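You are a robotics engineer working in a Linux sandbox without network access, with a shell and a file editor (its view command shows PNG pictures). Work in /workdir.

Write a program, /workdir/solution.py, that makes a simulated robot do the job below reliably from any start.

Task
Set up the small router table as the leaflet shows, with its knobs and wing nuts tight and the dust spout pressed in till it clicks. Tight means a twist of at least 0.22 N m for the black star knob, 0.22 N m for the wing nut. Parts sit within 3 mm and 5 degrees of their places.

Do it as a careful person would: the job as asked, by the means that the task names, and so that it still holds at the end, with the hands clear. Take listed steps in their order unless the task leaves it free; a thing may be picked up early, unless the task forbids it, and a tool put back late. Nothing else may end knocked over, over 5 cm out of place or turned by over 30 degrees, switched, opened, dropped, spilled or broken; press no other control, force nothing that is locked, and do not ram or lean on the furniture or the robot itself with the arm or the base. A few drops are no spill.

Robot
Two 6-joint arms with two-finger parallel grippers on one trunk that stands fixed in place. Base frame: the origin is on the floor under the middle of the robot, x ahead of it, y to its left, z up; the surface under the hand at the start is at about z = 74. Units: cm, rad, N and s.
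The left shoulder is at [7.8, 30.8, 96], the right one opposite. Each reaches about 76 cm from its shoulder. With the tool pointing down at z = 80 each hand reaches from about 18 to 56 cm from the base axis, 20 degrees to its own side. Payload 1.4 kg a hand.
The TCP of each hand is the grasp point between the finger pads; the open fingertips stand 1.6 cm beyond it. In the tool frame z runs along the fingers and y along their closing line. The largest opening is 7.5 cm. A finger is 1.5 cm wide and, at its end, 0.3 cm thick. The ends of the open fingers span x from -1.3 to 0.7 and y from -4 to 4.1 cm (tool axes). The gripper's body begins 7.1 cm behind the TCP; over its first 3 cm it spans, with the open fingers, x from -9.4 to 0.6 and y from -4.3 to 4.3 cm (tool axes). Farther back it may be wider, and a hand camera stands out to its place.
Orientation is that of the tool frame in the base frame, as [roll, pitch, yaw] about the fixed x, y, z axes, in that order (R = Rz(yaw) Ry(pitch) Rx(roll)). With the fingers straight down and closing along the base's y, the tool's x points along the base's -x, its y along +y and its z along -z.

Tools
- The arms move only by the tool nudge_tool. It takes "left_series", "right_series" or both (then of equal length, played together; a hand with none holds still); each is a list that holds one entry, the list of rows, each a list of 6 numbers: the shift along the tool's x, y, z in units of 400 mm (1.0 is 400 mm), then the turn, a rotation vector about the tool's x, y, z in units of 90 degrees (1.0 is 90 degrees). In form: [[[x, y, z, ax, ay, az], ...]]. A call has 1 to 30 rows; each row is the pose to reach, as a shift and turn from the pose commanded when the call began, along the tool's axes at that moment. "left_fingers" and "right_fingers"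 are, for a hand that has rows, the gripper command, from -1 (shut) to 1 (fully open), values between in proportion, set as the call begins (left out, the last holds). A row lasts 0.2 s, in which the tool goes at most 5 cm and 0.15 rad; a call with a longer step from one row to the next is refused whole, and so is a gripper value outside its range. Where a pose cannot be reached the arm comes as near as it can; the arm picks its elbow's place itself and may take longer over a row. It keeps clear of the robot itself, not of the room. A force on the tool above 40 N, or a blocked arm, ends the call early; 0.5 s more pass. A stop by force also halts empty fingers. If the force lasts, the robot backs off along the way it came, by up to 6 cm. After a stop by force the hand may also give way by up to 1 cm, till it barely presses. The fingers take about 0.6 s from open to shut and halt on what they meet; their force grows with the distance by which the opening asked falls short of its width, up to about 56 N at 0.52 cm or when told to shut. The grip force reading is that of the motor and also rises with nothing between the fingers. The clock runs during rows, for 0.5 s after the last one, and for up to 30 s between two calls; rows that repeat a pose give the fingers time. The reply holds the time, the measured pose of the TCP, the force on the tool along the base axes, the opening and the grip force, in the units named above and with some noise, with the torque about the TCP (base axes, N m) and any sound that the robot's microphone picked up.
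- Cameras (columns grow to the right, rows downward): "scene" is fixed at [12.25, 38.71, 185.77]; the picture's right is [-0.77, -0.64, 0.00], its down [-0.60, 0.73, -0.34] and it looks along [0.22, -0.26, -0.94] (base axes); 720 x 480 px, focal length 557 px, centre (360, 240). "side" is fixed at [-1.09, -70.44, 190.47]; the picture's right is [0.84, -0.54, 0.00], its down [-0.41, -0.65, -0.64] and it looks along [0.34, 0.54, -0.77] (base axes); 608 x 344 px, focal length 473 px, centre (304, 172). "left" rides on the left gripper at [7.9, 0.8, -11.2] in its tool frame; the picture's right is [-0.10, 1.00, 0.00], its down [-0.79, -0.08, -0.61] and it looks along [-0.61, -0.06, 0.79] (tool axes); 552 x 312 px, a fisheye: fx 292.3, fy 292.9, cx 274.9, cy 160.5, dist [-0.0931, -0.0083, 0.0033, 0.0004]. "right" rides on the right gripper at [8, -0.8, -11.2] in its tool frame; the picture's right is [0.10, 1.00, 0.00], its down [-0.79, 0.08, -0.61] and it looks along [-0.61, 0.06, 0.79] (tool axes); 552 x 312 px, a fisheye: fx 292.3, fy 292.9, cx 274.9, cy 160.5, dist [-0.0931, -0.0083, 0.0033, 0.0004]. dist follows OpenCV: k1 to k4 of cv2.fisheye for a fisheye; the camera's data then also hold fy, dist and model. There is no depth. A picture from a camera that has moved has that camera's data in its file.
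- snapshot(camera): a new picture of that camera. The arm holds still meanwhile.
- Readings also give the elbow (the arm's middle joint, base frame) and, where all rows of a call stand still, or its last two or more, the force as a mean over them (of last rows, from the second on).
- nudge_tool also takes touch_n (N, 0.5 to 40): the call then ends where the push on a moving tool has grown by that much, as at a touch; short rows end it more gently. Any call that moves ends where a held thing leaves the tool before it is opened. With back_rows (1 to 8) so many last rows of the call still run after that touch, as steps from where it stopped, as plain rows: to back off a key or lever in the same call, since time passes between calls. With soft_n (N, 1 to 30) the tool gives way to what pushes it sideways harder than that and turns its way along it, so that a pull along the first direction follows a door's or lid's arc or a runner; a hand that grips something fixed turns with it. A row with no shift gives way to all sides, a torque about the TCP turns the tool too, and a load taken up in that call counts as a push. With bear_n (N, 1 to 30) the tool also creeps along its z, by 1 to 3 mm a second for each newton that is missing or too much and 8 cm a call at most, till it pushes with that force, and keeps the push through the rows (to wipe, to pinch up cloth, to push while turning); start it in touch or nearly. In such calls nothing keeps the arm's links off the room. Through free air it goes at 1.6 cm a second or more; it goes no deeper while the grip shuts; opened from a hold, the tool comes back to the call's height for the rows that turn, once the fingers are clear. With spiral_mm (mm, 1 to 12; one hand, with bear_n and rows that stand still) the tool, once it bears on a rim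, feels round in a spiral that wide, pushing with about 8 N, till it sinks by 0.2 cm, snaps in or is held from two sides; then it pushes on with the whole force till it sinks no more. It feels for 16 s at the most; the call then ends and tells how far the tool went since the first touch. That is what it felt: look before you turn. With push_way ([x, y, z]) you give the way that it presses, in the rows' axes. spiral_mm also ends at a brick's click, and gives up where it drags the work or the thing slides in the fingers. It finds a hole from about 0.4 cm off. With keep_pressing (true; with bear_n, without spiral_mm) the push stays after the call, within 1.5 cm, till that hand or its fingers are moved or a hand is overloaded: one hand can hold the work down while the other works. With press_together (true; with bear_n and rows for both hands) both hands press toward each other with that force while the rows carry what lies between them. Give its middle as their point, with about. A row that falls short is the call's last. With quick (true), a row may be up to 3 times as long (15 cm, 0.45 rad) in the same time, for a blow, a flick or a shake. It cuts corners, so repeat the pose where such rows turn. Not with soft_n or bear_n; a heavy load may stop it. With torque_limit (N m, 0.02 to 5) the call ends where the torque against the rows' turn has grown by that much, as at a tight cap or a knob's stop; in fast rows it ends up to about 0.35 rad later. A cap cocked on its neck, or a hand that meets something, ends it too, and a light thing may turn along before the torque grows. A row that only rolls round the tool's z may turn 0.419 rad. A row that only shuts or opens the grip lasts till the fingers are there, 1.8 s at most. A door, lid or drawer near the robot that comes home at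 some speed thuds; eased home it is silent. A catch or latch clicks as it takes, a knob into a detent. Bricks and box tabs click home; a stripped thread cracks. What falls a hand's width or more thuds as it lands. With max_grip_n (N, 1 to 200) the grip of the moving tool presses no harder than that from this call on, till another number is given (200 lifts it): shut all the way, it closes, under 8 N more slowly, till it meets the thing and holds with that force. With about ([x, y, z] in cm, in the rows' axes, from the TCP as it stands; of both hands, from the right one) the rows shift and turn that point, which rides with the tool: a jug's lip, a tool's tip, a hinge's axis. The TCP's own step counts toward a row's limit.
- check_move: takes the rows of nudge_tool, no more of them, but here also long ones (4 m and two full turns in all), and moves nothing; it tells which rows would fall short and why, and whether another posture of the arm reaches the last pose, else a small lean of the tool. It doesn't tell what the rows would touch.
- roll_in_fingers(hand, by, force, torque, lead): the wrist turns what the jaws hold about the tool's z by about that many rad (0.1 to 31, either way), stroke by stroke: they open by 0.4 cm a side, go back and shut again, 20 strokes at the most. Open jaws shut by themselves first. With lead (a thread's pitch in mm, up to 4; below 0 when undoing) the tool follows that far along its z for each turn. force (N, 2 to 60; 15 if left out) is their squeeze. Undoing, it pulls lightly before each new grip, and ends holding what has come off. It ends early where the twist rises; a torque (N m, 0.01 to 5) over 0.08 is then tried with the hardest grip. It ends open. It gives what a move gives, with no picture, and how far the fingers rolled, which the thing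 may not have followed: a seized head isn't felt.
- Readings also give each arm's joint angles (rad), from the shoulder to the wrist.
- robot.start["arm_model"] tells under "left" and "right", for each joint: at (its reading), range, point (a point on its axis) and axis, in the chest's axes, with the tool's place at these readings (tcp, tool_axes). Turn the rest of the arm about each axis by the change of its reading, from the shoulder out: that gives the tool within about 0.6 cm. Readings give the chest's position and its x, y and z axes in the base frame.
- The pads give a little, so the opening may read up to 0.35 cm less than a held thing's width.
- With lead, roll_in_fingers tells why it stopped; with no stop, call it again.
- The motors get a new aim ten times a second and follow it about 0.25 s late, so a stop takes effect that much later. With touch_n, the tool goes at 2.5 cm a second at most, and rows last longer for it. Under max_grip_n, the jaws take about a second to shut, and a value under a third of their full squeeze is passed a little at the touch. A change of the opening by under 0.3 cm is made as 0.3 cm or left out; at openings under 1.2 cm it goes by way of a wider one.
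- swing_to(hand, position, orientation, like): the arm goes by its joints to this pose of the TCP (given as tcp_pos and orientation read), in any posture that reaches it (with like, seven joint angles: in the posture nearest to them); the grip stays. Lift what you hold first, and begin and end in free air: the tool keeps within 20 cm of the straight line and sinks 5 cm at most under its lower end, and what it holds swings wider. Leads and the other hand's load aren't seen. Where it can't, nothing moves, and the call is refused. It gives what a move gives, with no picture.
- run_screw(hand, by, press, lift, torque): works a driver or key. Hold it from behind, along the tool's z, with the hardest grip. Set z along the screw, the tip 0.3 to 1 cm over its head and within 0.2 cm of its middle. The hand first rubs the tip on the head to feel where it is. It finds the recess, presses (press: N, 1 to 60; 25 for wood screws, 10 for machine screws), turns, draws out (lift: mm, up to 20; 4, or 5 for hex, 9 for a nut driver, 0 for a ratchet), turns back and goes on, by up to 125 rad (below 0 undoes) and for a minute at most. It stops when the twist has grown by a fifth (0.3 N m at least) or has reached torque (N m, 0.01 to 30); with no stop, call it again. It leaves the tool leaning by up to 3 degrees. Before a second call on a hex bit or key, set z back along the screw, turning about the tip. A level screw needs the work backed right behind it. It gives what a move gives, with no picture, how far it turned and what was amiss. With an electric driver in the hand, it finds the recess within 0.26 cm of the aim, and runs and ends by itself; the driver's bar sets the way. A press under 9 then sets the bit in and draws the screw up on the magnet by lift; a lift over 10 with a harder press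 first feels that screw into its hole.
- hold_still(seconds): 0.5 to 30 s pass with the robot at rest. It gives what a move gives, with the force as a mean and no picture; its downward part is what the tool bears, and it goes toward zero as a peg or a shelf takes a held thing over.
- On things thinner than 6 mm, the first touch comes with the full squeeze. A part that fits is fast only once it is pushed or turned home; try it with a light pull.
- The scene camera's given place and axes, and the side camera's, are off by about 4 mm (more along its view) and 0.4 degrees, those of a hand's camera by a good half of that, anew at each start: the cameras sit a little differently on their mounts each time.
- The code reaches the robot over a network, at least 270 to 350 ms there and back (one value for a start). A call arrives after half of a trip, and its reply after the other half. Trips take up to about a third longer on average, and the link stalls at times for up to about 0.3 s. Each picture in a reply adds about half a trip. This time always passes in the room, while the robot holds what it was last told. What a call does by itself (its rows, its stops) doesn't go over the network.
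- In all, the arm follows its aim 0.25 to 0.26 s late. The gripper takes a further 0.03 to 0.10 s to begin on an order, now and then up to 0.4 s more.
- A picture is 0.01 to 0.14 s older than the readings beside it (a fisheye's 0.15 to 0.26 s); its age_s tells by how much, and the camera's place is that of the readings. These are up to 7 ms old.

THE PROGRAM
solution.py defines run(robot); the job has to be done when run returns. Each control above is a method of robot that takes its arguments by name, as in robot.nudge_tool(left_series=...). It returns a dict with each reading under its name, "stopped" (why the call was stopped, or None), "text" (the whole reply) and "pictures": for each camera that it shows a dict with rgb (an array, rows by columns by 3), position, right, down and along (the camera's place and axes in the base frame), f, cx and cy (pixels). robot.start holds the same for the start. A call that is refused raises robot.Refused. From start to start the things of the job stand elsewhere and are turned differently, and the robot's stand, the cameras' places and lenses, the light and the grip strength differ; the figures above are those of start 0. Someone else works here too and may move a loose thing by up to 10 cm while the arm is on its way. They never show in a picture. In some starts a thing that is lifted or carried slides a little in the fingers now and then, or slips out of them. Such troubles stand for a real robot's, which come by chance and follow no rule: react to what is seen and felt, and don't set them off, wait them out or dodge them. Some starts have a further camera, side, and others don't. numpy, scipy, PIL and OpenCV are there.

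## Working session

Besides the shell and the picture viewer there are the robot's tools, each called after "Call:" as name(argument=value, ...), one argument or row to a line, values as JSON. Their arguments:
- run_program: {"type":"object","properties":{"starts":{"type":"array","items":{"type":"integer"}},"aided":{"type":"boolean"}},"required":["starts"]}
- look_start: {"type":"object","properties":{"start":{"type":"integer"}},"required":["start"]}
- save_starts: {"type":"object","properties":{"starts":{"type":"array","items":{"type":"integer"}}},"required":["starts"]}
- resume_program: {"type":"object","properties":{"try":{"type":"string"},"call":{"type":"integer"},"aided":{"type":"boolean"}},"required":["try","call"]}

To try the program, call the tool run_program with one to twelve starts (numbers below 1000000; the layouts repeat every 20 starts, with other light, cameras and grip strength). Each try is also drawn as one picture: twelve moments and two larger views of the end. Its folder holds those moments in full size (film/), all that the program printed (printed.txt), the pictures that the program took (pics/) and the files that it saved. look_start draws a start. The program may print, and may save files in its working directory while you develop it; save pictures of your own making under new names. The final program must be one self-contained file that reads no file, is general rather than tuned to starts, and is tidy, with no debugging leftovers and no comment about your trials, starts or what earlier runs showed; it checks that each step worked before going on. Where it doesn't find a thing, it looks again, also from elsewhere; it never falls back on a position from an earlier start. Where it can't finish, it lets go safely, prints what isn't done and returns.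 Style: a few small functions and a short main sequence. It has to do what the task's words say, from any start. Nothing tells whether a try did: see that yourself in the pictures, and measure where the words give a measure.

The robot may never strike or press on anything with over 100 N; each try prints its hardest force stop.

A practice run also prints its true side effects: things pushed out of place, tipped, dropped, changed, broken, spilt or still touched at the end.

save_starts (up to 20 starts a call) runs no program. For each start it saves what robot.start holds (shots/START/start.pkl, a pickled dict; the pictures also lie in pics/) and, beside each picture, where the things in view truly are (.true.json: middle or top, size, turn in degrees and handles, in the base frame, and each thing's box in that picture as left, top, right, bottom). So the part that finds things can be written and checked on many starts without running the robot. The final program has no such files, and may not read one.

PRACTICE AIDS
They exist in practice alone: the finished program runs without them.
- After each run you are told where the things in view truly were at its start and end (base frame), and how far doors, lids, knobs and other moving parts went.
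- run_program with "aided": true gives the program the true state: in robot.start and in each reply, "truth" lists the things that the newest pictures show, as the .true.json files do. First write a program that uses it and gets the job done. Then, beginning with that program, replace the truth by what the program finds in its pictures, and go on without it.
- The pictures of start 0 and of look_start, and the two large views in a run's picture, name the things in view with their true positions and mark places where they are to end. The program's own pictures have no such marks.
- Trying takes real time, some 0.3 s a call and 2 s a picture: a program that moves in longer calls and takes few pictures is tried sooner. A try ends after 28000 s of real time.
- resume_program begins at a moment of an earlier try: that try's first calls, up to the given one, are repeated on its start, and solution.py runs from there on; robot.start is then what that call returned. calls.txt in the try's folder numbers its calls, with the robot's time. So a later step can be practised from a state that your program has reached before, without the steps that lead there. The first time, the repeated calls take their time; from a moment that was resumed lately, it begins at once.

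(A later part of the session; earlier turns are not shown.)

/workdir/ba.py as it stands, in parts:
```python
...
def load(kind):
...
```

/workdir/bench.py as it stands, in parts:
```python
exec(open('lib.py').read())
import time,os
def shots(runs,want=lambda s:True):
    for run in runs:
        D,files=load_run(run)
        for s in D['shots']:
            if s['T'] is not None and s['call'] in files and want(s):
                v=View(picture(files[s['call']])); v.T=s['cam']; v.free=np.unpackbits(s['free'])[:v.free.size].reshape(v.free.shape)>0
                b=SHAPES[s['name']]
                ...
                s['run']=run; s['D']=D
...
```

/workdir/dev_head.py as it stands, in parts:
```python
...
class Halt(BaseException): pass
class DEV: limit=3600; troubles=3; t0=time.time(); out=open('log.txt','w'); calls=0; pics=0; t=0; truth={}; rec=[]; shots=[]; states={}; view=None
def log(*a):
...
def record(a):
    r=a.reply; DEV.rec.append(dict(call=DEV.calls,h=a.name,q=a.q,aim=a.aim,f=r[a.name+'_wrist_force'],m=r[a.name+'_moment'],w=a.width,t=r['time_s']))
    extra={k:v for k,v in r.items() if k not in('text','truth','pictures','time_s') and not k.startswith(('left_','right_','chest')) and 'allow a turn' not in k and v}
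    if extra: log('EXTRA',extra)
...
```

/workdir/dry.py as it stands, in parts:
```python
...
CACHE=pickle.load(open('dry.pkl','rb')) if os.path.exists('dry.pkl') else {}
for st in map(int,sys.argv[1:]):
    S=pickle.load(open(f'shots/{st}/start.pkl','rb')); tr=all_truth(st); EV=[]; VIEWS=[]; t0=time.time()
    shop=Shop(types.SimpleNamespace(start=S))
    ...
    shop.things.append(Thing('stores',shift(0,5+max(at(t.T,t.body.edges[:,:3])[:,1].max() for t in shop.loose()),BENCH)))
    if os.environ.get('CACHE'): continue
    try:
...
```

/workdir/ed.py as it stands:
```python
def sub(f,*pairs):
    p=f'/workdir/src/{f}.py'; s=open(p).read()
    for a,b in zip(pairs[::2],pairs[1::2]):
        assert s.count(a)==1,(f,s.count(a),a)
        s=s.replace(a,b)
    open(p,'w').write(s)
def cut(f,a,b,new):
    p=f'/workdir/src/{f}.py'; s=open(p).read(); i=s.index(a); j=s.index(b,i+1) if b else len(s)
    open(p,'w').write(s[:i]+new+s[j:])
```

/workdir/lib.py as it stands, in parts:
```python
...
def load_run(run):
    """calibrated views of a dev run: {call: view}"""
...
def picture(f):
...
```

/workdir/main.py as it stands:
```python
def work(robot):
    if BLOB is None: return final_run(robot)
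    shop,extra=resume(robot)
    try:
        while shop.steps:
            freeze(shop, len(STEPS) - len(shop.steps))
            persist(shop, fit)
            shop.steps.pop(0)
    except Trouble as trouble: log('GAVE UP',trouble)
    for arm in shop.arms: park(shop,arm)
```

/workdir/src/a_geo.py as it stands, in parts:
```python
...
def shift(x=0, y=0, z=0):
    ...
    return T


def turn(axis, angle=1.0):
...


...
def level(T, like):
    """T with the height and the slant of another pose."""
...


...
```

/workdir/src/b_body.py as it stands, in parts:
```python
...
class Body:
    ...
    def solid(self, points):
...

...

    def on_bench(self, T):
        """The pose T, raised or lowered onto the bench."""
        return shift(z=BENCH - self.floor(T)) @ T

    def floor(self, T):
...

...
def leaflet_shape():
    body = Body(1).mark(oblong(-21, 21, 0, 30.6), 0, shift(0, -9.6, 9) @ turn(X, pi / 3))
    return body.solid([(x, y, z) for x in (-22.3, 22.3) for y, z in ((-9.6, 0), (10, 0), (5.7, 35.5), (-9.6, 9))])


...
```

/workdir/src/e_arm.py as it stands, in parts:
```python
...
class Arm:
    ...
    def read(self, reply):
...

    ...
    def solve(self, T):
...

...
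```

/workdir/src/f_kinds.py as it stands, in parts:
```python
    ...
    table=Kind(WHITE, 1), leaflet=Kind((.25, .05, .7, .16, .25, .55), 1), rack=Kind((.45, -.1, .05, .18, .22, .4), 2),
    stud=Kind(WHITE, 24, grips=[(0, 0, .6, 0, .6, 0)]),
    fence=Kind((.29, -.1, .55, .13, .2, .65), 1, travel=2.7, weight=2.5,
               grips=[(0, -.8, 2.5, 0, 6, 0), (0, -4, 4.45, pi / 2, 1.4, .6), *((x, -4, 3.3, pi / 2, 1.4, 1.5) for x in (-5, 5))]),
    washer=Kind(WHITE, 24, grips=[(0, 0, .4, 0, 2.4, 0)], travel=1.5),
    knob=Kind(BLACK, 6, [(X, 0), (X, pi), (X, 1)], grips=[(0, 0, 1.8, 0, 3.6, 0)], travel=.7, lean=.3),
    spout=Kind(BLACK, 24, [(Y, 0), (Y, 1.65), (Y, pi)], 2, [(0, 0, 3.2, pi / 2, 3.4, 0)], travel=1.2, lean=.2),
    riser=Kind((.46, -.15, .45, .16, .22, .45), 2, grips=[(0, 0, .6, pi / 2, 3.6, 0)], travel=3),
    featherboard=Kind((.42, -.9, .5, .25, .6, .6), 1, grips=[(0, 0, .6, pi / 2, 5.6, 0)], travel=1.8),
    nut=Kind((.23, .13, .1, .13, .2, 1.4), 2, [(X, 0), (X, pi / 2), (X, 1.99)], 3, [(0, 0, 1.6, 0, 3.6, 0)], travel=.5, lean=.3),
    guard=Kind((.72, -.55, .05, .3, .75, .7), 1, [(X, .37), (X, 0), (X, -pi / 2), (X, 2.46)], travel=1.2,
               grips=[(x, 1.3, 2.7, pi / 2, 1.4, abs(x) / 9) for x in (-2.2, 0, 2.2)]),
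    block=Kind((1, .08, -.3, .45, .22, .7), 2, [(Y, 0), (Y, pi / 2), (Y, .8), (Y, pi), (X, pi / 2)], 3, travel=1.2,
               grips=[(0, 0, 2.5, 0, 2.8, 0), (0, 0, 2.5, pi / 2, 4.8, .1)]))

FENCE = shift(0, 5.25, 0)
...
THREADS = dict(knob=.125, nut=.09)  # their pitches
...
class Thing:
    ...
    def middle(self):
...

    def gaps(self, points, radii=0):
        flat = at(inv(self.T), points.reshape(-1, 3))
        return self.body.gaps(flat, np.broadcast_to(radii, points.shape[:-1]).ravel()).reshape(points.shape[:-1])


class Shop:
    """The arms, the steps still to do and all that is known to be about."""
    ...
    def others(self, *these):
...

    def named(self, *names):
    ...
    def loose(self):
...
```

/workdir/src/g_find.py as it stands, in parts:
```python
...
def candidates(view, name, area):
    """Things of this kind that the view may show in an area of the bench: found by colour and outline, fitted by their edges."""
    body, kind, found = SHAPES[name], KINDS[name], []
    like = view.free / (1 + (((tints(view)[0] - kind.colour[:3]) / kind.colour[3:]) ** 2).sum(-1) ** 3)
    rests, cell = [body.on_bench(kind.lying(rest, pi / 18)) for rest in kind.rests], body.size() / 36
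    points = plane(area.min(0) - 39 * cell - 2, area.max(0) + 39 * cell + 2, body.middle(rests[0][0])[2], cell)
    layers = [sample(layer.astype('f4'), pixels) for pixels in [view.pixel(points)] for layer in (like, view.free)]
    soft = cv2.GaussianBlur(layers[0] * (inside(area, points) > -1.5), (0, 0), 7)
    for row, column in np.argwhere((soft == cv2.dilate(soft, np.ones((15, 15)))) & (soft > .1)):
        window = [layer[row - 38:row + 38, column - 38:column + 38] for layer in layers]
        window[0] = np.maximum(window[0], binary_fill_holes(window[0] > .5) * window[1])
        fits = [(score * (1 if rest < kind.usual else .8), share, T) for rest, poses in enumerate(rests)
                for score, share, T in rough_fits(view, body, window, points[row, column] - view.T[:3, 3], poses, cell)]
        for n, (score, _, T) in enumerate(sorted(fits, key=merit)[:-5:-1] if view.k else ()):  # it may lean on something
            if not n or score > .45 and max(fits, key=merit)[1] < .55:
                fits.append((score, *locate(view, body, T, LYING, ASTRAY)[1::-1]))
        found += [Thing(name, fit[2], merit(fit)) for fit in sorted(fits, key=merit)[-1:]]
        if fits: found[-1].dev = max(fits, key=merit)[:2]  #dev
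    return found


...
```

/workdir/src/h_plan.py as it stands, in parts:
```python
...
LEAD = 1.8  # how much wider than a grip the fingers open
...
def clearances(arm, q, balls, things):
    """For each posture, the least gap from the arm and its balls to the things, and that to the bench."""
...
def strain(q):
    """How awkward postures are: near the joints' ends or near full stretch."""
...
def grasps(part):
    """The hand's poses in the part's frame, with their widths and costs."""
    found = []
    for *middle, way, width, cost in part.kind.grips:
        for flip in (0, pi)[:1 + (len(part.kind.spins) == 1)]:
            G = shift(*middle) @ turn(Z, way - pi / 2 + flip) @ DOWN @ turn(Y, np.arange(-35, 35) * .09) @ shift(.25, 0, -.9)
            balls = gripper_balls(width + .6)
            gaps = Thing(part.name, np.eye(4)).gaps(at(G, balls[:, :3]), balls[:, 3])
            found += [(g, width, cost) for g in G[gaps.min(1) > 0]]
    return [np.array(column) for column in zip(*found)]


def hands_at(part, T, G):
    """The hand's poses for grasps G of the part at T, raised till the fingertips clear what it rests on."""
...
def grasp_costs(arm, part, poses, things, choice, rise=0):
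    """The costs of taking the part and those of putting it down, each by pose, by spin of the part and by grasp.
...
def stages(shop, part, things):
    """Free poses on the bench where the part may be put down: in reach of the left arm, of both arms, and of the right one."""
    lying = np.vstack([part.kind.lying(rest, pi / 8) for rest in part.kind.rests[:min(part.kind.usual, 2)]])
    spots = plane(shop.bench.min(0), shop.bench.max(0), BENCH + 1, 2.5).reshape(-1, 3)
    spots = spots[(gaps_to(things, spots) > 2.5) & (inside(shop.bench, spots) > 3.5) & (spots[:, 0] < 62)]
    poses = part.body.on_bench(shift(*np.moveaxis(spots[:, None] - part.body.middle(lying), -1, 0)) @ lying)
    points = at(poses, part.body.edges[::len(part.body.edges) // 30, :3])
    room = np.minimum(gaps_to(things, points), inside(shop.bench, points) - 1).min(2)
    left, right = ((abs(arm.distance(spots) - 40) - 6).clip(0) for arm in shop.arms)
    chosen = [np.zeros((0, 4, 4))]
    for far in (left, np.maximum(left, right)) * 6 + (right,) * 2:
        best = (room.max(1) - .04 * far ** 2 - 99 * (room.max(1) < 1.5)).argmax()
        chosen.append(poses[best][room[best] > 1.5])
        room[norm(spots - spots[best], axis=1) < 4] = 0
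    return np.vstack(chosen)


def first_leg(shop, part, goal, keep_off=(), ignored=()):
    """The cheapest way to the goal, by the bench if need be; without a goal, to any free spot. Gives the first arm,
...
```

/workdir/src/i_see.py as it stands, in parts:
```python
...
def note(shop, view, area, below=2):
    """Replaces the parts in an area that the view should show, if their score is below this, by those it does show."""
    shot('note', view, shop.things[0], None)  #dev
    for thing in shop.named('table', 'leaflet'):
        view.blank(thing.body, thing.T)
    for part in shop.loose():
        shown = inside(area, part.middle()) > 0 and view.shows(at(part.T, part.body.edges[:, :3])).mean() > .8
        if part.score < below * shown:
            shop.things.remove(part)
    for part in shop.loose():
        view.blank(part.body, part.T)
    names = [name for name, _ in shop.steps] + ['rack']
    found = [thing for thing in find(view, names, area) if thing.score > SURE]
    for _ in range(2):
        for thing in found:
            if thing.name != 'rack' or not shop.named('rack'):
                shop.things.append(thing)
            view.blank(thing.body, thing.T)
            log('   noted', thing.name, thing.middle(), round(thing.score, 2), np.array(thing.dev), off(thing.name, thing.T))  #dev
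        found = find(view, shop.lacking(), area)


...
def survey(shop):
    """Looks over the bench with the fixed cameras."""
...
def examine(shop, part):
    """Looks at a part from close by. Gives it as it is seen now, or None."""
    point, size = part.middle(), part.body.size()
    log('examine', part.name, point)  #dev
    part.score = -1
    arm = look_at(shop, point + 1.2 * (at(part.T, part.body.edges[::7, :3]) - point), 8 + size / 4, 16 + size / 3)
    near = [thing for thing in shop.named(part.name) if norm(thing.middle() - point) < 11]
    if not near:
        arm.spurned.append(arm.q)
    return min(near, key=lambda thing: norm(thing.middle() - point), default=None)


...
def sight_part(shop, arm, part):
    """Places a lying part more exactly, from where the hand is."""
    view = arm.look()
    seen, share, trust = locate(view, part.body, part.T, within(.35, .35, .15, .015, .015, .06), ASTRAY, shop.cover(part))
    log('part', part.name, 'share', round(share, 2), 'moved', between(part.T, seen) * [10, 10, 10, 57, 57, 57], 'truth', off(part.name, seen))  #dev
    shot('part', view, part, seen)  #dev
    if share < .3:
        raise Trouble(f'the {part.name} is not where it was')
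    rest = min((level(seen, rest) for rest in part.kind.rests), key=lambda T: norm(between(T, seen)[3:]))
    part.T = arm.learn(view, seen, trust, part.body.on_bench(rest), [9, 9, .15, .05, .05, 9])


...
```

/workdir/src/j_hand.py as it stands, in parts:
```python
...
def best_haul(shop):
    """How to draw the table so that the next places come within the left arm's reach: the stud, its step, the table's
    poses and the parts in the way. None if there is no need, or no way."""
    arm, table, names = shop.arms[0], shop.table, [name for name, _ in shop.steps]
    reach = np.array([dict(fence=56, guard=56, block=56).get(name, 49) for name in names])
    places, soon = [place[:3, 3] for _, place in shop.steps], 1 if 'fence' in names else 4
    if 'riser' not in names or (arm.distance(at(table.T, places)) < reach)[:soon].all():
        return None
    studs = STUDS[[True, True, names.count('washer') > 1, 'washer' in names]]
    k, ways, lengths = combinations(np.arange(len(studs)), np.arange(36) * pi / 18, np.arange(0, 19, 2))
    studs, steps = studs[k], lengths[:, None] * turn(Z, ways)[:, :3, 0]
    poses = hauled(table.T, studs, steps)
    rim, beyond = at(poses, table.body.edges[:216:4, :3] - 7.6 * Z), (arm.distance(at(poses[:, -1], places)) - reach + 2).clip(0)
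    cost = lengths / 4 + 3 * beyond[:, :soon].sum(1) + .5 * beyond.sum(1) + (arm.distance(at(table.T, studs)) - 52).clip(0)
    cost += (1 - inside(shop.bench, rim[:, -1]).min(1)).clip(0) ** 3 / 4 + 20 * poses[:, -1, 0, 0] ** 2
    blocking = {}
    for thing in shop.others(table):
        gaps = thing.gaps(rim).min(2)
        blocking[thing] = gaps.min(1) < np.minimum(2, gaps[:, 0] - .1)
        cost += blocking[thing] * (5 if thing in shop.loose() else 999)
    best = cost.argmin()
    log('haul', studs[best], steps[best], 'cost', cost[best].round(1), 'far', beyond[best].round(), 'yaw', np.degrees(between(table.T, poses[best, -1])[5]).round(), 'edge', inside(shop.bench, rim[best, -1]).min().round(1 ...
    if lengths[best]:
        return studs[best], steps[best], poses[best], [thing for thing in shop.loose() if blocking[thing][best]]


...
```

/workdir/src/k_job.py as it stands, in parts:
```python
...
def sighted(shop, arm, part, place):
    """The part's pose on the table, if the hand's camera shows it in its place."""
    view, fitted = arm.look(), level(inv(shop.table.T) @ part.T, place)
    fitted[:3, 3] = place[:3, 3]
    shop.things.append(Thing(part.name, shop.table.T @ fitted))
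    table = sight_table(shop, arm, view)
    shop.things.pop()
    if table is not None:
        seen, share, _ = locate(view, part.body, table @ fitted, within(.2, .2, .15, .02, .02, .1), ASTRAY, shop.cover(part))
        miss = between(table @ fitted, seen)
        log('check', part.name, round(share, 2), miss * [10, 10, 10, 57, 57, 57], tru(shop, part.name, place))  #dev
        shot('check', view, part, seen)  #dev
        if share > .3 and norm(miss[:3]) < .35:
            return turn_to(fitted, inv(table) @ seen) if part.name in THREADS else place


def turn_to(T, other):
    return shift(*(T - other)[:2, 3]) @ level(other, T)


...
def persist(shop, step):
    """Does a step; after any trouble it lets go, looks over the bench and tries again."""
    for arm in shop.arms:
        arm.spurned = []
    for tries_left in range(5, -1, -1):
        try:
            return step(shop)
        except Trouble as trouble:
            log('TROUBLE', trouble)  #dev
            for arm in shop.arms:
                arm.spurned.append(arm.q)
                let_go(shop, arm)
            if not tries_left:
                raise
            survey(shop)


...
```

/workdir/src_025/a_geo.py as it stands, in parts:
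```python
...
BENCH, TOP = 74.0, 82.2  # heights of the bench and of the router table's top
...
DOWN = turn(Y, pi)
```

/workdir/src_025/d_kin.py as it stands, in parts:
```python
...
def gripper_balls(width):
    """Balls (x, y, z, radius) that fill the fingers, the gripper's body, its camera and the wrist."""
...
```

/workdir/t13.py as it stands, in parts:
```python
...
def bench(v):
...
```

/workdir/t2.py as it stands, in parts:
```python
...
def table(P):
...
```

View /workdir/view/sv.png

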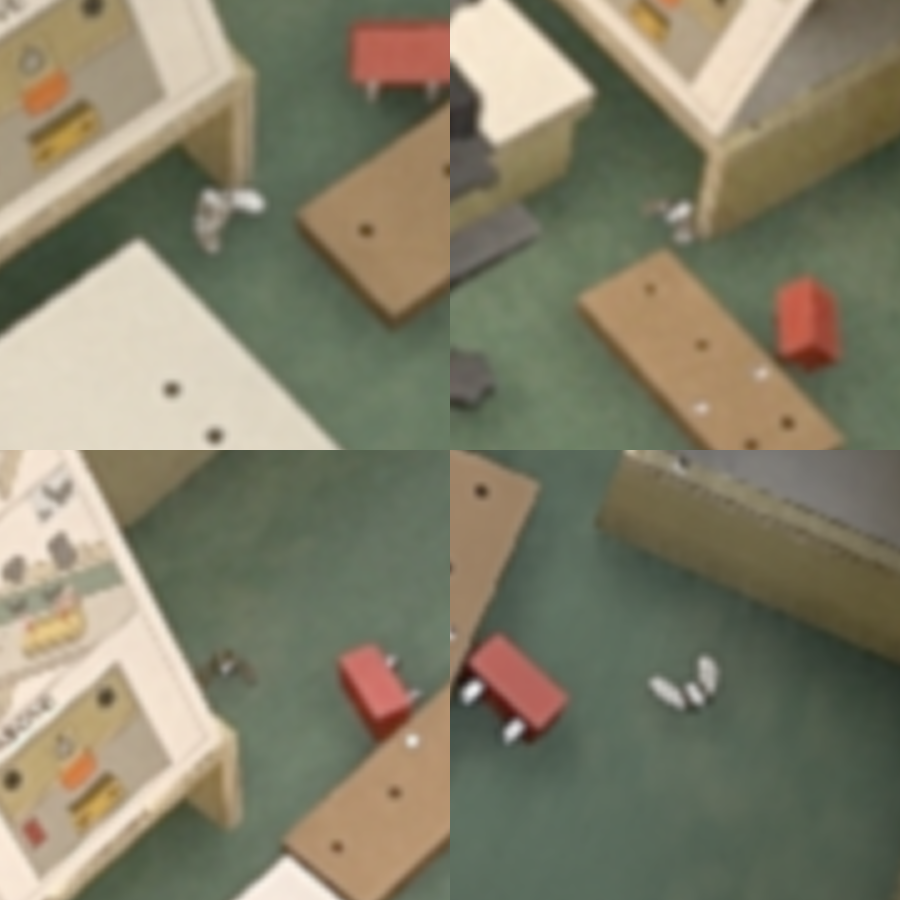

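```bash
cd /workdir && python3 - <<'EOF'
from ed import *
sub('b_body', '''    return body.solid([(x, y, z) for x in (-22.3, 22.3) for y, z in ((-9.6, 0), (10, 0), (5.7, 35.5), (-9.6, 9))])
''', '''    for *ends, foot in ((-22.3, 22.3, 7.5), (-22.3, -21, 0), (21, 22.3, 0)):
        body.solid([(x, y, z) for x in ends for y, z in ((-9.6, foot), (10, foot), (5.7, 35.5), (-9.6, 9))])
    return body
''',
'''    def on_bench(self, T):
        """The pose T, raised or lowered onto the bench."""
        return shift(z=BENCH - self.floor(T)) @ T
''', '''    def resting(self, T, ground=BENCH):
        """The pose T, raised or lowered onto the ground."""
        return shift(z=ground - self.floor(T)) @ T
''')
sub('g_find', "body.on_bench(", "body.resting(")
sub('h_plan', "part.body.on_bench(", "part.body.resting(",
'''        for flip in (0, pi)[:1 + (len(part.kind.spins) == 1)]:
            G = shift(*middle) @ turn(Z, way - pi / 2 + flip) @ DOWN @''', '''        for flip in (0, pi)[:1 + (len(part.kind.spins) == 1 or way is Z)]:
            G = shift(*middle) @ turn(np.cross(Y, way), pi / 2) @ turn(Z, flip) @ DOWN @''',
'''    chosen = [np.zeros((0, 4, 4))]
''', '''    chosen = [shop.table.T @ turn(Z, [0, pi])[:2 * (part.name == 'fence')]]  # the fence may rest between the studs
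''',
'''    """Free poses on the bench where''', '''    """Free poses where''')
sub('i_see', "part.body.on_bench(rest)", "part.body.resting(rest, part.ground())",
"        if part.score < below * shown:", "        if part.score < below * shown and part.ground() == BENCH:",
'''    point, size = part.middle(), part.body.size()
''', '''    if part.ground() == TOP:
        return part
    point, size = part.middle(), part.body.size()
''')
sub('f_kinds', '''    def gaps(self, points, radii=0):''', '''    def ground(self):
        return TOP if self.body.floor(self.T) > TOP - 1 else BENCH

    def gaps(self, points, radii=0):''',
"grips=[(0, 0, .6, 0, .6, 0)]", "grips=[(0, 0, .6, X, .6, 0)]",
"grips=[(0, -.8, 2.5, 0, 6, 0), (0, -4, 4.45, pi / 2, 1.4, .6), *((x, -4, 3.3, pi / 2, 1.4, 1.5)", "grips=[(0, -.8, 2.5, X, 6, 0), (0, -4, 4.45, Y, 1.4, .6), *((x, -4, 3.3, Y, 1.4, 1.5)",
"(0, 0, .4, 0, 2.4, 0)", "(0, 0, .4, X, 2.4, 0)", "(0, 0, 1.8, 0, 3.6, 0)", "(0, 0, 1.8, X, 3.6, 0)", "(0, 0, 3.2, pi / 2, 3.4, 0)", "(0, 0, 3.2, Y, 3.4, 0)",
"(0, 0, .6, pi / 2, 3.6, 0)", "(0, 0, .6, Y, 3.6, 0)", "(0, 0, .6, pi / 2, 5.6, 0)", "(0, 0, .6, Y, 5.6, 0)",
"3, [(0, 0, 1.6, 0, 3.6, 0)], travel=.5, lean=.3),", "3, travel=.5, lean=.3,\n             grips=[(0, 0, 1.6, X, 3.6, 0), (0, 0, .85, Z, 1.7, 1.5)]),",
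"(x, 1.3, 2.7, pi / 2, 1.4,", "(x, 1.3, 2.7, Y, 1.4,", "[(0, 0, 2.5, 0, 2.8, 0), (0, 0, 2.5, pi / 2, 4.8, .1)]", "[(0, 0, 2.5, X, 2.8, 0), (0, 0, 2.5, Y, 4.8, .1)]")
sub('k_job', '''            return turn_to(fitted, inv(table) @ seen) if part.name in THREADS else place


def turn_to(T, other):
    return shift(*(T - other)[:2, 3]) @ level(other, T)
''', '''            return fitted @ turn(Z, miss[5]) if part.name in THREADS else place
''')
EOF
grep -n "on_bench" *.py src/*.py | grep -v solution | cut -c1-80
export OMP_NUM_THREADS=1; (V=1 python3 dry.py 5 19 16 > /tmp/d1.txt 2>&1 &  V=1 python3 dry.py 6 13 18 > /tmp/d2.txt 2>&1; wait); grep -hv "^  " /tmp/d1.txt /tmp/d2.txt; grep -h "plan fence\|plan nut.*[0-9] cost\|drag nut" /tmp/d1.txt /tmp/d2.txt | cut -c1-200
```

```text
5 fencl2 HAUL[-4.  7.]y-6e-1['nut'] nutr2 HAUL[-4.  7.]y-6e-1 washl3 washl3 knobl2 knobr3 knobl2 spoul8 spoul4 spoul2 risel2 featl2 nutr6 nutr4 nutl2 nut! nut! nut! DRAG nutr11 nutl4 nutl2 guarr5 guarl3 bloc! DRAG blocr6 blocl2 23/26 19/23 25/17 19/17 9/17 9/18 23/18 19/18 34/19 19/18 19/24 28/20 27/20 19/17 8/20 19/17 37/23 28/23 19/17 13/17 19/19 10/22 24/21 24/21 9/21 79s
19 fencl10 fencl4 HAUL[-6.  2.]y1e2['riser'] risel2 HAUL[-6.  2.]y1e2 washl3 wash! wash! wash! wash! DRAG washr5 washl2 knobl2 knobl3 spoul6 spoul2 risel2 featl2 nutl6 nutr4 nutl2 nutr10 nutr4 nutl2 guarr7 guarl3 blocr3 blocl2 35/26 40/27 7/26 20/20 8/17 37/23 25/20 19/20 19/18 19/18 31/18 19/21 20/20 19/20 8/17 19/17 19/17 26/20 19/17 19/17 36/22 19/19 26/18 19/21 87s
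16 fencl2 HAUL[-2.  6.]y2e6 washl2 washl2 knobl2 knobr3 knobl2 spoul6 spoul4 spoul2 risel4 risel2 featl2 nutl6 nutl4 nutl2 nutr11 nutl4 nutl2 guarl3 blocr5 blocl2 23/26 9/20 8/17 19/18 19/18 19/18 23/19 18/18 19/21 31/20 18/20 19/20 8/17 9/17 8/17 33/20 9/17 8/17 18/19 29/21 9/21 85s
6 fencl2 washl3 washr4 washl2 HAUL[-8.  3.]y-1e1 knobl2 knobr3 knobl2 spou! spou! spou! spou! DRAG spoul6 spour4 spoul2 risel2 feat! feat! feat! feat! DRAG feat! feat! feat! feat! DRAG featl2 nutr4 nutl2 nut! nut! nut! DRAG nutl6 nutl2 guarr5 guarl3 blocr8 blocr5 blocl2 23/26 11/17 19/17 13/20 19/18 8/18 17/18 38/22 30/19 9/19 19/21 18/20 36/22 29/23 29/20 13/17 17/17 25/26 21/20 19/17 12/19 10/19 26/21 20/18 19/24 97s
13 fenc! fenc! fencl11 feat! DRAG feat! DRAG feat! DRAG feat! DRAG feat! DRAG feat! DRAG feat! DRAG feat! DRAG feat! DRAG feat! DRAG feat! DRAG feat! DRAG TROUBLE the featherboard did not get where it should 49/25 18/20 19/20 18/20 19/20 18/20 19/20 18/20 19/20 18/20 19/20 18/20 19/20 18/20 12s
18 fencl2 washl3 washl2 knobl2 knobl2 spoul6 spour4 spoul2 risel2 featl4 featl2 nutr6 nutr4 nutl2 nutr6 nutr4 nutl2 guarl5 blocr4 blocl2 17/26 8/26 8/17 8/18 12/18 23/19 14/19 8/21 18/20 36/20 14/20 19/17 8/17 8/17 8/17 18/17 8/17 20/21 26/18 8/21 89s
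   plan fence [52.7 44.1] 18 cost 1.5 left first 0.0 to goal 0.0 lean 10.0 10.0
   plan nut [30.39  8.1 ] 337 cost 1.9 right first 0.3 to [45.92 -7.  ] 0.1 lean 8.0 8.0
   plan nut [45.5 -6. ] 338 cost 5.8 right first 0.0 to [ 40.92 -24.5 ] 0.0 lean 8.0 8.0
   plan nut [ 40.5 -23.5] 338 cost 4.3 right first 0.7 to [38. -1.] 0.5 lean 38.0 52.0
   plan nut [38. -1.] 338 cost 1.6 left first 0.0 to goal 0.1 lean 10.0 10.0
   drag nut right [-6.47  2.68  0.  ] cost 0.8 roll lean side [1.2  0.81 0.  ] [ 0.18  1.36  0.74  0.23 -0.07  1.14]
   plan nut [65.64 -8.83] 338 cost 10.7 right first 3.1 to [44.   -0.58] 1.8 lean 41.0 41.0
   plan nut [43. -1.] 338 cost 4.3 left first 0.7 to [38. -6.] 0.5 lean 38.0 52.0
   plan nut [38. -6.] 338 cost 1.6 left first 0.0 to goal 0.1 lean 10.0 10.0
   plan fence [65.2 56. ] 21 cost 9.7 left first 2.4 to [56.  60.5] 1.9 lean 36.0 36.0
   plan fence [56.  60.5] 21 cost 3.9 left first 0.9 to goal 1.5 lean 31.0 31.0
   plan nut [35.49  4.19] 338 cost 5.8 left first 0.0 to [44.5   0.08] 0.0 lean 13.0 13.0
   plan nut [43.5  0.5] 338 cost 4.3 right first 0.7 to [38.5 -2. ] 0.5 lean 38.0 52.0
   plan nut [38.5 -2. ] 338 cost 1.6 left first 0.0 to goal 0.1 lean 10.0 10.0
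   plan nut [66.2  -9.51] 338 cost 9.7 right first 2.1 to [44.5   0.08] 1.7 lean 36.0 36.0
   plan nut [43.5  0.5] 338 cost 4.4 right first 0.7 to [38.5 -2. ] 0.5 lean 38.0 52.0
   plan nut [38.5 -2. ] 338 cost 1.6 left first 0.0 to goal 0.1 lean 10.0 10.0
   plan fence [44.5 47.4] 10 cost 1.5 left first 0.0 to goal 0.0 lean 10.0 10.0
   plan nut [31.51 -3.7 ] 338 cost 5.8 left first 0.0 to [32.73 -7.27] 0.0 lean 7.0 7.0
   plan nut [33.5 -6.5] 338 cost 4.3 left first 0.7 to [33.5 -6.5] 0.5 lean 38.0 52.0
   plan nut [33.5 -6.5] 338 cost 1.6 left first 0.0 to goal 0.1 lean 10.0 10.0
   plan nut [ 71.39 -13.01] 338 cost 10.6 right first 4.1 to [32.73 -7.27] 0.6 lean 54.0 54.0
   plan nut [33.5 -6.5] 338 cost 4.4 left first 0.7 to [33.5 -6.5] 0.5 lean 38.0 52.0
   plan nut [33.5 -6.5] 338 cost 1.6 left first 0.0 to goal 0.1 lean 10.0 10.0
   plan fence [48.2 40.6] 10 cost 1.5 left first 0.0 to goal 0.0 lean 10.0 10.0
   plan nut [36.7  -6.49] 338 cost 4.3 right first 0.7 to [43.5 -4. ] 0.5 lean 38.0 52.0
   plan nut [43.5 -4. ] 338 cost 1.6 left first 0.0 to goal 0.1 lean 10.0 10.0
   drag nut right [-6.47  2.68  0.  ] cost 1.0 roll lean side [-0.6  0.9  0. ] [ 0.42  1.04  1.4  -0.2   0.04 -0.56]
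   plan nut [57.15 -4.82] 338 cost 5.7 left first 1.6 to [48.5 43.5] 1.0 lean 44.0 46.0
   plan nut [48.5 43.5] 338 cost 1.6 left first 0.0 to goal 0.1 lean 10.0 10.0
   plan fence NONE [63.8 60.4 76.4] take [2.21  inf] goal 0.3857663883427564 6
   plan fence NONE [63.8 60.4 76.4] take [2.21  inf] goal 0.3857663883427564 20
   plan fence [63.8 60.4] 23 cost 10.6 left first 2.2 to [53.  61.5] 0.4 lean 46.0 46.0
   plan fence [38.1 46.6] 16 cost 1.5 left first 0.0 to goal 0.0 lean 10.0 10.0
   plan nut [37.29 -0.8 ] 338 cost 5.8 right first 0.0 to [ 40.42 -21.5 ] 0.0 lean 8.0 8.0
   plan nut [ 40.  -20.5] 338 cost 4.3 right first 0.7 to [ 27.5 -10.5] 0.5 lean 38.0 52.0
   plan nut [ 27.5 -10.5] 338 cost 1.6 left first 0.0 to goal 0.1 lean 10.0 10.0
   plan nut [ 24.61 -24.21] 338 cost 5.8 right first 0.0 to [41.   -5.92] 0.0 lean 13.0 13.0
   plan nut [40.  -5.5] 338 cost 4.3 right first 0.7 to [ 27.5 -10.5] 0.5 lean 38.0 52.0
   plan nut [ 27.5 -10.5] 338 cost 1.6 left first 0.0 to goal 0.1 lean 10.0 10.0
```

```bash
cd /workdir && python3 - <<'EOF'
from ed import *
sub('h_plan', "    chosen = [shop.table.T @ turn(Z, [0, pi])[:2 * (part.name == 'fence')]]  # the fence may rest between the studs\n",
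"    chosen = [shop.table.T @ shift(x) @ turn(Z, [0, pi] * (part.name == 'fence')) for x in (-4, 4)]  # between the studs\n")
EOF
export OMP_NUM_THREADS=1; (V=1 python3 dry.py 17 > /tmp/d1.txt 2>&1 &  V=1 python3 dry.py 13 > /tmp/d2.txt 2>&1; wait); grep -hv "^  " /tmp/d1.txt /tmp/d2.txt; grep -h "plan fence\|haul" /tmp/d1.txt /tmp/d2.txt | cut -c1-200
```

```text
17 fencl4 fencl2 HAUL[-9.  8.]y-4e-2['washer'] washr2 HAUL[-9.  8.]y-4e-2 HAUL[0. 4.]y4e-2 washl2 washr4 washl2 knobl2 LIMIT LIMIT knobr3 knobl2 spoul6 spour4 spoul2 risel2 feat! feat! feat! feat! DRAG featl5 featl2 nutr5 nutl2 nutr6 nutr4 nutl2 guarr5 guarl3 blocr6 blocl2 23/26 33/27 19/17 19/17 19/17 19/20 19/17 8/18 25/18 19/18 25/18 19/19 19/21 17/20 36/22 23/26 19/20 9/17 19/17 19/17 9/17 19/17 23/19 20/19 34/21 20/21 90s
13 fenc! fenc! fencl11 feat! DRAG feat! DRAG feat! DRAG feat! DRAG feat! DRAG feat! DRAG feat! DRAG feat! DRAG feat! DRAG feat! DRAG feat! DRAG feat! DRAG TROUBLE the featherboard did not get where it should 49/25 18/20 19/20 18/20 19/20 18/20 19/20 18/20 19/20 18/20 19/20 18/20 19/20 18/20 13s
   plan fence [52.9 37.8] 6 cost 3.9 left first 0.0 to [54.43 18.5 ] 0.0 lean 10.0 10.0
   plan fence [54.43 18.5 ] 6 cost 2.4 left first 0.1 to goal 0.9 lean 26.0 26.0
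   haul [-3.5  -7.68  1.4 ] [-9.19  7.71  0.  ] cost 35.5 far [3. 0. 3. 0. 0. 0. 0. 0. 0. 0. 0.] yaw -4.0 edge -2.3 ['washer']
   haul [-3.5  -7.68  1.4 ] [-9.19  7.71  0.  ] cost 30.5 far [3. 0. 3. 0. 0. 0. 0. 0. 0. 0. 0.] yaw -4.0 edge -2.3 []
   haul [11.    7.15  1.3 ] [0. 4. 0.] cost 17.6 far [1. 0. 1. 0. 0. 0. 0. 0. 0. 0. 0.] yaw 4.0 edge -2.2 []
   plan fence NONE [63.8 60.4 76.4] take [2.21  inf] goal 0.3857663883427564 8
   plan fence NONE [63.8 60.4 76.4] take [2.21  inf] goal 0.3857663883427564 22
   plan fence [63.8 60.4] 25 cost 10.6 left first 2.2 to [53.  61.5] 0.4 lean 46.0 46.0
```

```bash
cd /workdir && cat > t32.py <<'EOF'
sys_argv=__import__('sys').argv; st=int(sys_argv[1]); del sys_argv[1:]
src=open('dry.py').read(); exec(src[:src.index('for st in map')]); 
body=src[src.index("    S=pickle.load"):src.index("    if os.environ.get('CACHE')")]; exec('if 1:\n'+body)
part=shop.named('fence')[0]; arm=shop.arms[0]; things=shop.others(part); choice=grasps(part); G,widths,_=choice
poses=np.array([part.T,*stages(shop,part,things)]); print(poses[:,:3,3])
c=grasp_costs(arm,part,poses,things,choice)[:,:,0]
for g in np.flatnonzero(np.isfinite(c[0,0])):
    print(g,G[g,:3,3],widths[g],c[0,0,g].round(1),c[1,1:,g])
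    for T in poses[1:5]:
        h=hands_at(part,T,G[g]); q=arm.solve(h); balls=gripper_balls(min(widths[g]+LEAD*.7,7.5)); balls=np.vstack([balls,balls[24:]-[0,0,4,0]])
        if np.isfinite(strain(q)): print('    ',q,{t.name:clearances(arm,q,balls,[t])[0].round(1) for t in things if clearances(arm,q,balls,[t])[0]<1})
EOF
python3 t32.py 13
```

```text
[[63.8  60.4  74.  ]
 [55.35 30.68 82.2 ]
 [55.35 30.68 82.2 ]
 [54.65 22.72 82.2 ]
 [54.65 22.72 82.2 ]
 [53.   66.5  74.  ]
 [58.   61.5  74.  ]]
8 [-0.    0.06  2.86] 6.0 3.3 [ inf 0.52  inf 0.52  inf 0.54]
     [ 0.04  0.47  2.03 -0.26  0.1   0.08] {}
     [-0.17  0.46  2.04 -0.27 -0.06 -0.05] {}
9 [-0.    0.02  2.94] 6.0 2.2 [inf 0.4 inf 0.4 inf 0.4]
     [ 0.03  0.49  1.93 -0.09  0.09  0.09] {}
     [-0.17  0.48  1.94 -0.09 -0.05 -0.05] {}
```

```bash
cd /workdir && python3 - <<'EOF'
from ed import *
sub('j_hand', """    places, soon = [place[:3, 3] for _, place in shop.steps], 1 if 'fence' in names else 4
""", """    fence_first = 'fence' in names and all(first_leg(shop, fence, table.T @ FENCE) for fence in shop.named('fence'))
    places, soon = [place[:3, 3] for _, place in shop.steps], 1 if fence_first else 4
""", "(5 if thing in shop.loose() else 999)", "(5 if thing in shop.loose() and thing.name != 'fence' else 999)")
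EOF
export OMP_NUM_THREADS=1; (V=1 python3 dry.py 17 19 > /tmp/d1.txt 2>&1 &  V=1 python3 dry.py 13 > /tmp/d2.txt 2>&1; wait); grep -hv "^  " /tmp/d1.txt /tmp/d2.txt; grep -h "plan fence\|haul" /tmp/d1.txt /tmp/d2.txt | cut -c1-200
```

```text
17 fencl4 fencl4 fencl2 HAUL[-9.  8.]y-4e-2['washer'] washr2 HAUL[-9.  8.]y-4e-2 HAUL[0. 4.]y4e-2 washl2 washr4 washl2 knobl2 LIMIT LIMIT knobr3 knobl2 spoul6 spour4 spoul2 risel2 feat! feat! feat! feat! DRAG featl5 featl2 nutr5 nutl2 nutr6 nutr4 nutl2 guarr5 guarl3 blocr6 blocl2 23/26 33/27 19/17 19/17 19/17 19/20 19/17 8/18 25/18 19/18 25/18 19/19 19/21 17/20 36/22 23/26 19/20 9/17 19/17 19/17 9/17 19/17 23/19 20/19 34/21 20/21 91s
19 fencl7 fencl7 fencl2 HAUL[-6.  2.]y1e2['riser'] risel2 HAUL[-6.  2.]y1e2 washl3 wash! wash! wash! wash! DRAG washr5 washl2 knobl2 knobl3 spoul6 spoul2 risel2 featl2 nutl6 nutr4 nutl2 nutr10 nutr4 nutl2 guarr7 guarl3 blocr3 blocl2 35/26 34/27 7/26 20/20 8/17 37/23 25/20 19/20 19/18 19/18 31/18 19/21 20/20 19/20 8/17 19/17 19/17 26/20 19/17 19/17 36/22 19/19 26/18 19/21 85s
13 fenc! HAUL[-10.  -2.]y9e-2['knob'] knobl2 fenc! HAUL[-10.  -2.]y9e-2 fencl7 fencl7 fencl3 HAUL[-1.  4.]y-5e-2 washl2 washr4 washl2 knobl2 knobl2 spoul6 spoul4 spoul2 risel5 risel2 featl2 nutr8 nutr4 nutl2 nutr6 nutl2 guarl3 blocl2 19/18 19/18 49/25 26/25 19/20 19/17 19/20 19/18 19/18 13/18 18/18 19/21 27/20 26/20 22/23 24/17 19/20 19/20 19/17 19/20 19/19 19/21 66s
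   plan fence [52.9 37.8] 6 cost 3.9 left first 0.0 to [54.43 18.5 ] 0.0 lean 10.0 10.0
   plan fence [52.9 37.8] 6 cost 3.9 left first 0.0 to [54.43 18.5 ] 0.0 lean 10.0 10.0
   plan fence [54.43 18.5 ] 6 cost 2.4 left first 0.1 to goal 0.9 lean 26.0 26.0
   haul [-3.5  -7.68  1.4 ] [-9.19  7.71  0.  ] cost 35.5 far [3. 0. 3. 0. 0. 0. 0. 0. 0. 0. 0.] yaw -4.0 edge -2.3 ['washer']
   haul [-3.5  -7.68  1.4 ] [-9.19  7.71  0.  ] cost 30.5 far [3. 0. 3. 0. 0. 0. 0. 0. 0. 0. 0.] yaw -4.0 edge -2.3 []
   haul [11.    7.15  1.3 ] [0. 4. 0.] cost 17.6 far [1. 0. 1. 0. 0. 0. 0. 0. 0. 0. 0.] yaw 4.0 edge -2.2 []
   plan fence [65.2 56. ] 23 cost 7.1 left first 2.4 to [49.91 29.99] 1.7 lean 36.0 36.0
   plan fence [65.2 56. ] 23 cost 7.1 left first 2.4 to [49.91 29.99] 1.7 lean 36.0 36.0
   plan fence [49.91 29.99] 23 cost 1.5 left first 0.0 to goal 0.0 lean 10.0 10.0
   haul [-3.5  -7.68  1.4 ] [-5.64  2.05  0.  ] cost 6.5 far [0. 0. 0. 0. 0. 0. 0. 0. 0. 0. 0.] yaw 1.0 edge 1.7 ['riser']
   haul [-3.5  -7.68  1.4 ] [-5.64  2.05  0.  ] cost 1.5 far [0. 0. 0. 0. 0. 0. 0. 0. 0. 0. 0.] yaw 1.0 edge 1.7 []
   plan fence NONE [63.8 60.4 76.4] take [2.21  inf] goal 0.3857663883427564 8
   haul [-3.5  -7.68  1.4 ] [-9.85 -1.74  0.  ] cost 31.5 far [0. 3. 0. 3. 0. 0. 0. 0. 0. 0. 0. 0.] yaw 9.0 edge -1.8 ['knob']
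   plan fence NONE [63.8 60.4 76.4] take [2.21  inf] goal 0.3857663883427564 8
   haul [-3.5  -7.68  1.4 ] [-9.85 -1.74  0.  ] cost 26.5 far [0. 3. 0. 3. 0. 0. 0. 0. 0. 0. 0. 0.] yaw 9.0 edge -1.8 []
   plan fence [63.8 60.4] 10 cost 6.8 left first 2.2 to [45.44 30.1 ] 0.4 lean 46.0 46.0
   plan fence [63.8 60.4] 10 cost 6.8 left first 2.2 to [45.44 30.1 ] 0.4 lean 46.0 46.0
   plan fence [45.44 30.1 ] 10 cost 2.7 left first 0.6 to goal 0.6 lean 10.0 10.0
   haul [-3.5  -7.68  1.4 ] [-0.69  3.94  0.  ] cost 10.8 far [0. 0. 0. 0. 0. 0. 0. 0. 0. 0. 0.] yaw -5.0 edge -2.1 []
```

```bash
cd /workdir && python3 - <<'EOF'
from ed import *
sub('k_job', """        except Trouble as trouble:
            log('TROUBLE', trouble)  #dev
""", """        except Exception as trouble:
            log('TROUBLE', trouble if isinstance(trouble, Trouble) else traceback.format_exc())  #dev
""")
EOF
sed -i 's/limit=3600; troubles=3/limit=3600; troubles=6/' dev_head.py
sed -i "s/if k not in('text','truth','pictures','time_s')/if k not in('text','truth','pictures','time_s','stops so far')/" dev_head.py
cat > t33.py <<'EOF'
"""smoke test of survey/check on stored pictures"""
exec(open('bench.py').read())
import types
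off=rd=tru=shot=lambda *a:None
D,files=load_run('025_start4'); S=pickle.load(open('shots/4/start.pkl','rb'))
pics={'scene':picture(files[5]),'side':picture(files[6])}
rob=types.SimpleNamespace(start=S,snapshot=lambda camera:{'pictures':pics}); shop=Shop(rob); park=lambda *a:None
t0=time.time(); survey(shop); print(time.time()-t0)
pics={'scene':picture(files[5]),'side':picture(files[6])}; shop.table.T=shift(3,2)@shop.table.T; note=lambda *a:None; survey(shop)
EOF
python3 t33.py | cut -c1-150; python3 -m pyflakes --version; python3 build.py main.py && sed -n '/^def sighted/,/^def get_ready/p' src/k_job.py
```

```text
table seen scene 0.96 [-0.05  0.03  0.2  -0.   -0.    0.  ]
   noted washer [35.49 18.61 74.4 ] 0.88 [0.88 1.  ] None
   noted guard [ 36.95 -28.12  75.3 ] 0.84 [0.88 0.93] None
   noted block [ 44.57 -14.91  75.8 ] 0.81 [0.81 1.  ] None
   noted fence [47.88 41.04 76.39] 0.8 [0.84 0.94] None
   noted rack [ 57.4 -14.2  74.6] 0.77 [0.9 0.8] None
   noted nut [ 38.04 -13.54  74.62] 0.73 [0.79 0.89] None
   noted washer [ 56.4  -28.5   74.39] 0.73 [0.82 0.84] None
   noted spout [65.01 55.35 75.93] 0.71 [0.77 0.9 ] None
   noted riser [40.15 62.26 74.6 ] 0.7 [0.85 0.75] None
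   noted featherboard [49.87 59.18 74.6 ] 0.68 [0.83 0.74] None
   noted knob [40.76 -5.47 75.17] 0.66 [0.75 0.83] None
   noted nut [ 40.38 -22.72  74.62] 0.65 [0.73 0.84] None
   noted knob [ 48.17 -21.87  75.17] 0.65 [0.73 0.84] None
table seen side 0.93 [ 0.26  1.15  0.36  0.   -0.   -0.01]
   noted rack [ 57.47 -13.49  74.61] 0.78 [0.9 0.8] None
32.69923233985901
table seen scene 0.97 [-3.03 -1.98  0.08 -0.    0.   -0.  ]
table seen side 0.94 [-0.04 -0.11  0.13  0.   -0.   -0.  ]
def sighted(shop, arm, part, place):
    """The part's pose on the table, if the hand's camera shows it in its place."""
    view, fitted = arm.look(), level(inv(shop.table.T) @ part.T, place)
    fitted[:3, 3] = place[:3, 3]
    shop.things.append(Thing(part.name, shop.table.T @ fitted))
    table = sight_table(shop, arm, view)
    shop.things.pop()
    if table is not None:
        seen, share, _ = locate(view, part.body, table @ fitted, within(.2, .2, .15, .02, .02, .1), ASTRAY, shop.cover(part))
        miss = between(table @ fitted, seen)
        log('check', part.name, round(share, 2), miss * [10, 10, 10, 57, 57, 57], tru(shop, part.name, place))  #dev
        shot('check', view, part, seen)  #dev
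        if share > .3 and norm(miss[:3]) < .35:
            return fitted @ turn(Z, miss[5]) if part.name in THREADS else place


def check(shop, arm, part, place):
    """Sees whether the part sits in its place, if need be from elsewhere, and makes it a part of the table."""
    for _ in range(3):
        fitted = sighted(shop, arm, part, place)
        if fitted is not None:
            shop.table.body = shop.table.body.joined(part.body, fitted, part.name == 'fence')
            return
        arm.spurned.append(arm.q)
        shop.things.append(part)
        travel(shop, arm, viewpoint(shop, arm, at(part.T, part.body.edges[::7, :3]), 18), 7.5)
        shop.things.remove(part)
    raise Trouble(f'the {part.name} does not sit in its place')


def fit(shop):
    """Does the next step."""
    (name, place), arm = shop.steps[0], shop.arms[0]
    bring_table(shop)
    place = inv(shop.table.T) @ carry(shop, seek(shop, name), shop.table.T @ place)
    part = arm.held
    freeze(shop, ('held', place))  #dev
    seat = start_on(shop, arm, place)
    dict(knob=screw_down, nut=screw_down, spout=snap_in).get(name, press_home)(arm, seat)
    release(arm)
    check(shop, arm, part, place)


def let_go(shop, arm):
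    """Puts down what the hand holds, and draws the hand back."""
    arm.settle()
    part = arm.held
    with suppress(Trouble):
        if part and arm.width > .6:
            arm.line(shift(z=3) @ arm.hand(), 1)
            poses = np.array([part.origin, *stages(shop, part, shop.things)])
            costs = grasp_costs(arm, part, poses, shop.things, (inv(part.T)[None], np.array([arm.width]), np.zeros(1)))[1, ..., 0]
            stage, spin = np.unravel_index(costs.argmin(), costs.shape)
            put(shop, arm, poses[stage] @ part.kind.spins[spin])
    arm.held, arm.load = None, np.zeros(6)
    with suppress(Trouble):
        if (arm.hand()[2, 3] < 95):
            back_off(arm, arm.width + 1.5)
    arm.settle()


def persist(shop, step):
    """Does a step; after any trouble it lets go, looks over the bench and tries again."""
    for arm in shop.arms:
        arm.spurned = []
    for tries_left in range(5, -1, -1):
        try:
            return step(shop)
        except Exception as trouble:
            log('TROUBLE', trouble if isinstance(trouble, Trouble) else traceback.format_exc())  #dev
            for arm in shop.arms:
                arm.spurned.append(arm.q)
                let_go(shop, arm)
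            if not tries_left:
                raise
            survey(shop)
def get_ready(shop):
python3.13: No module named pyflakes
```

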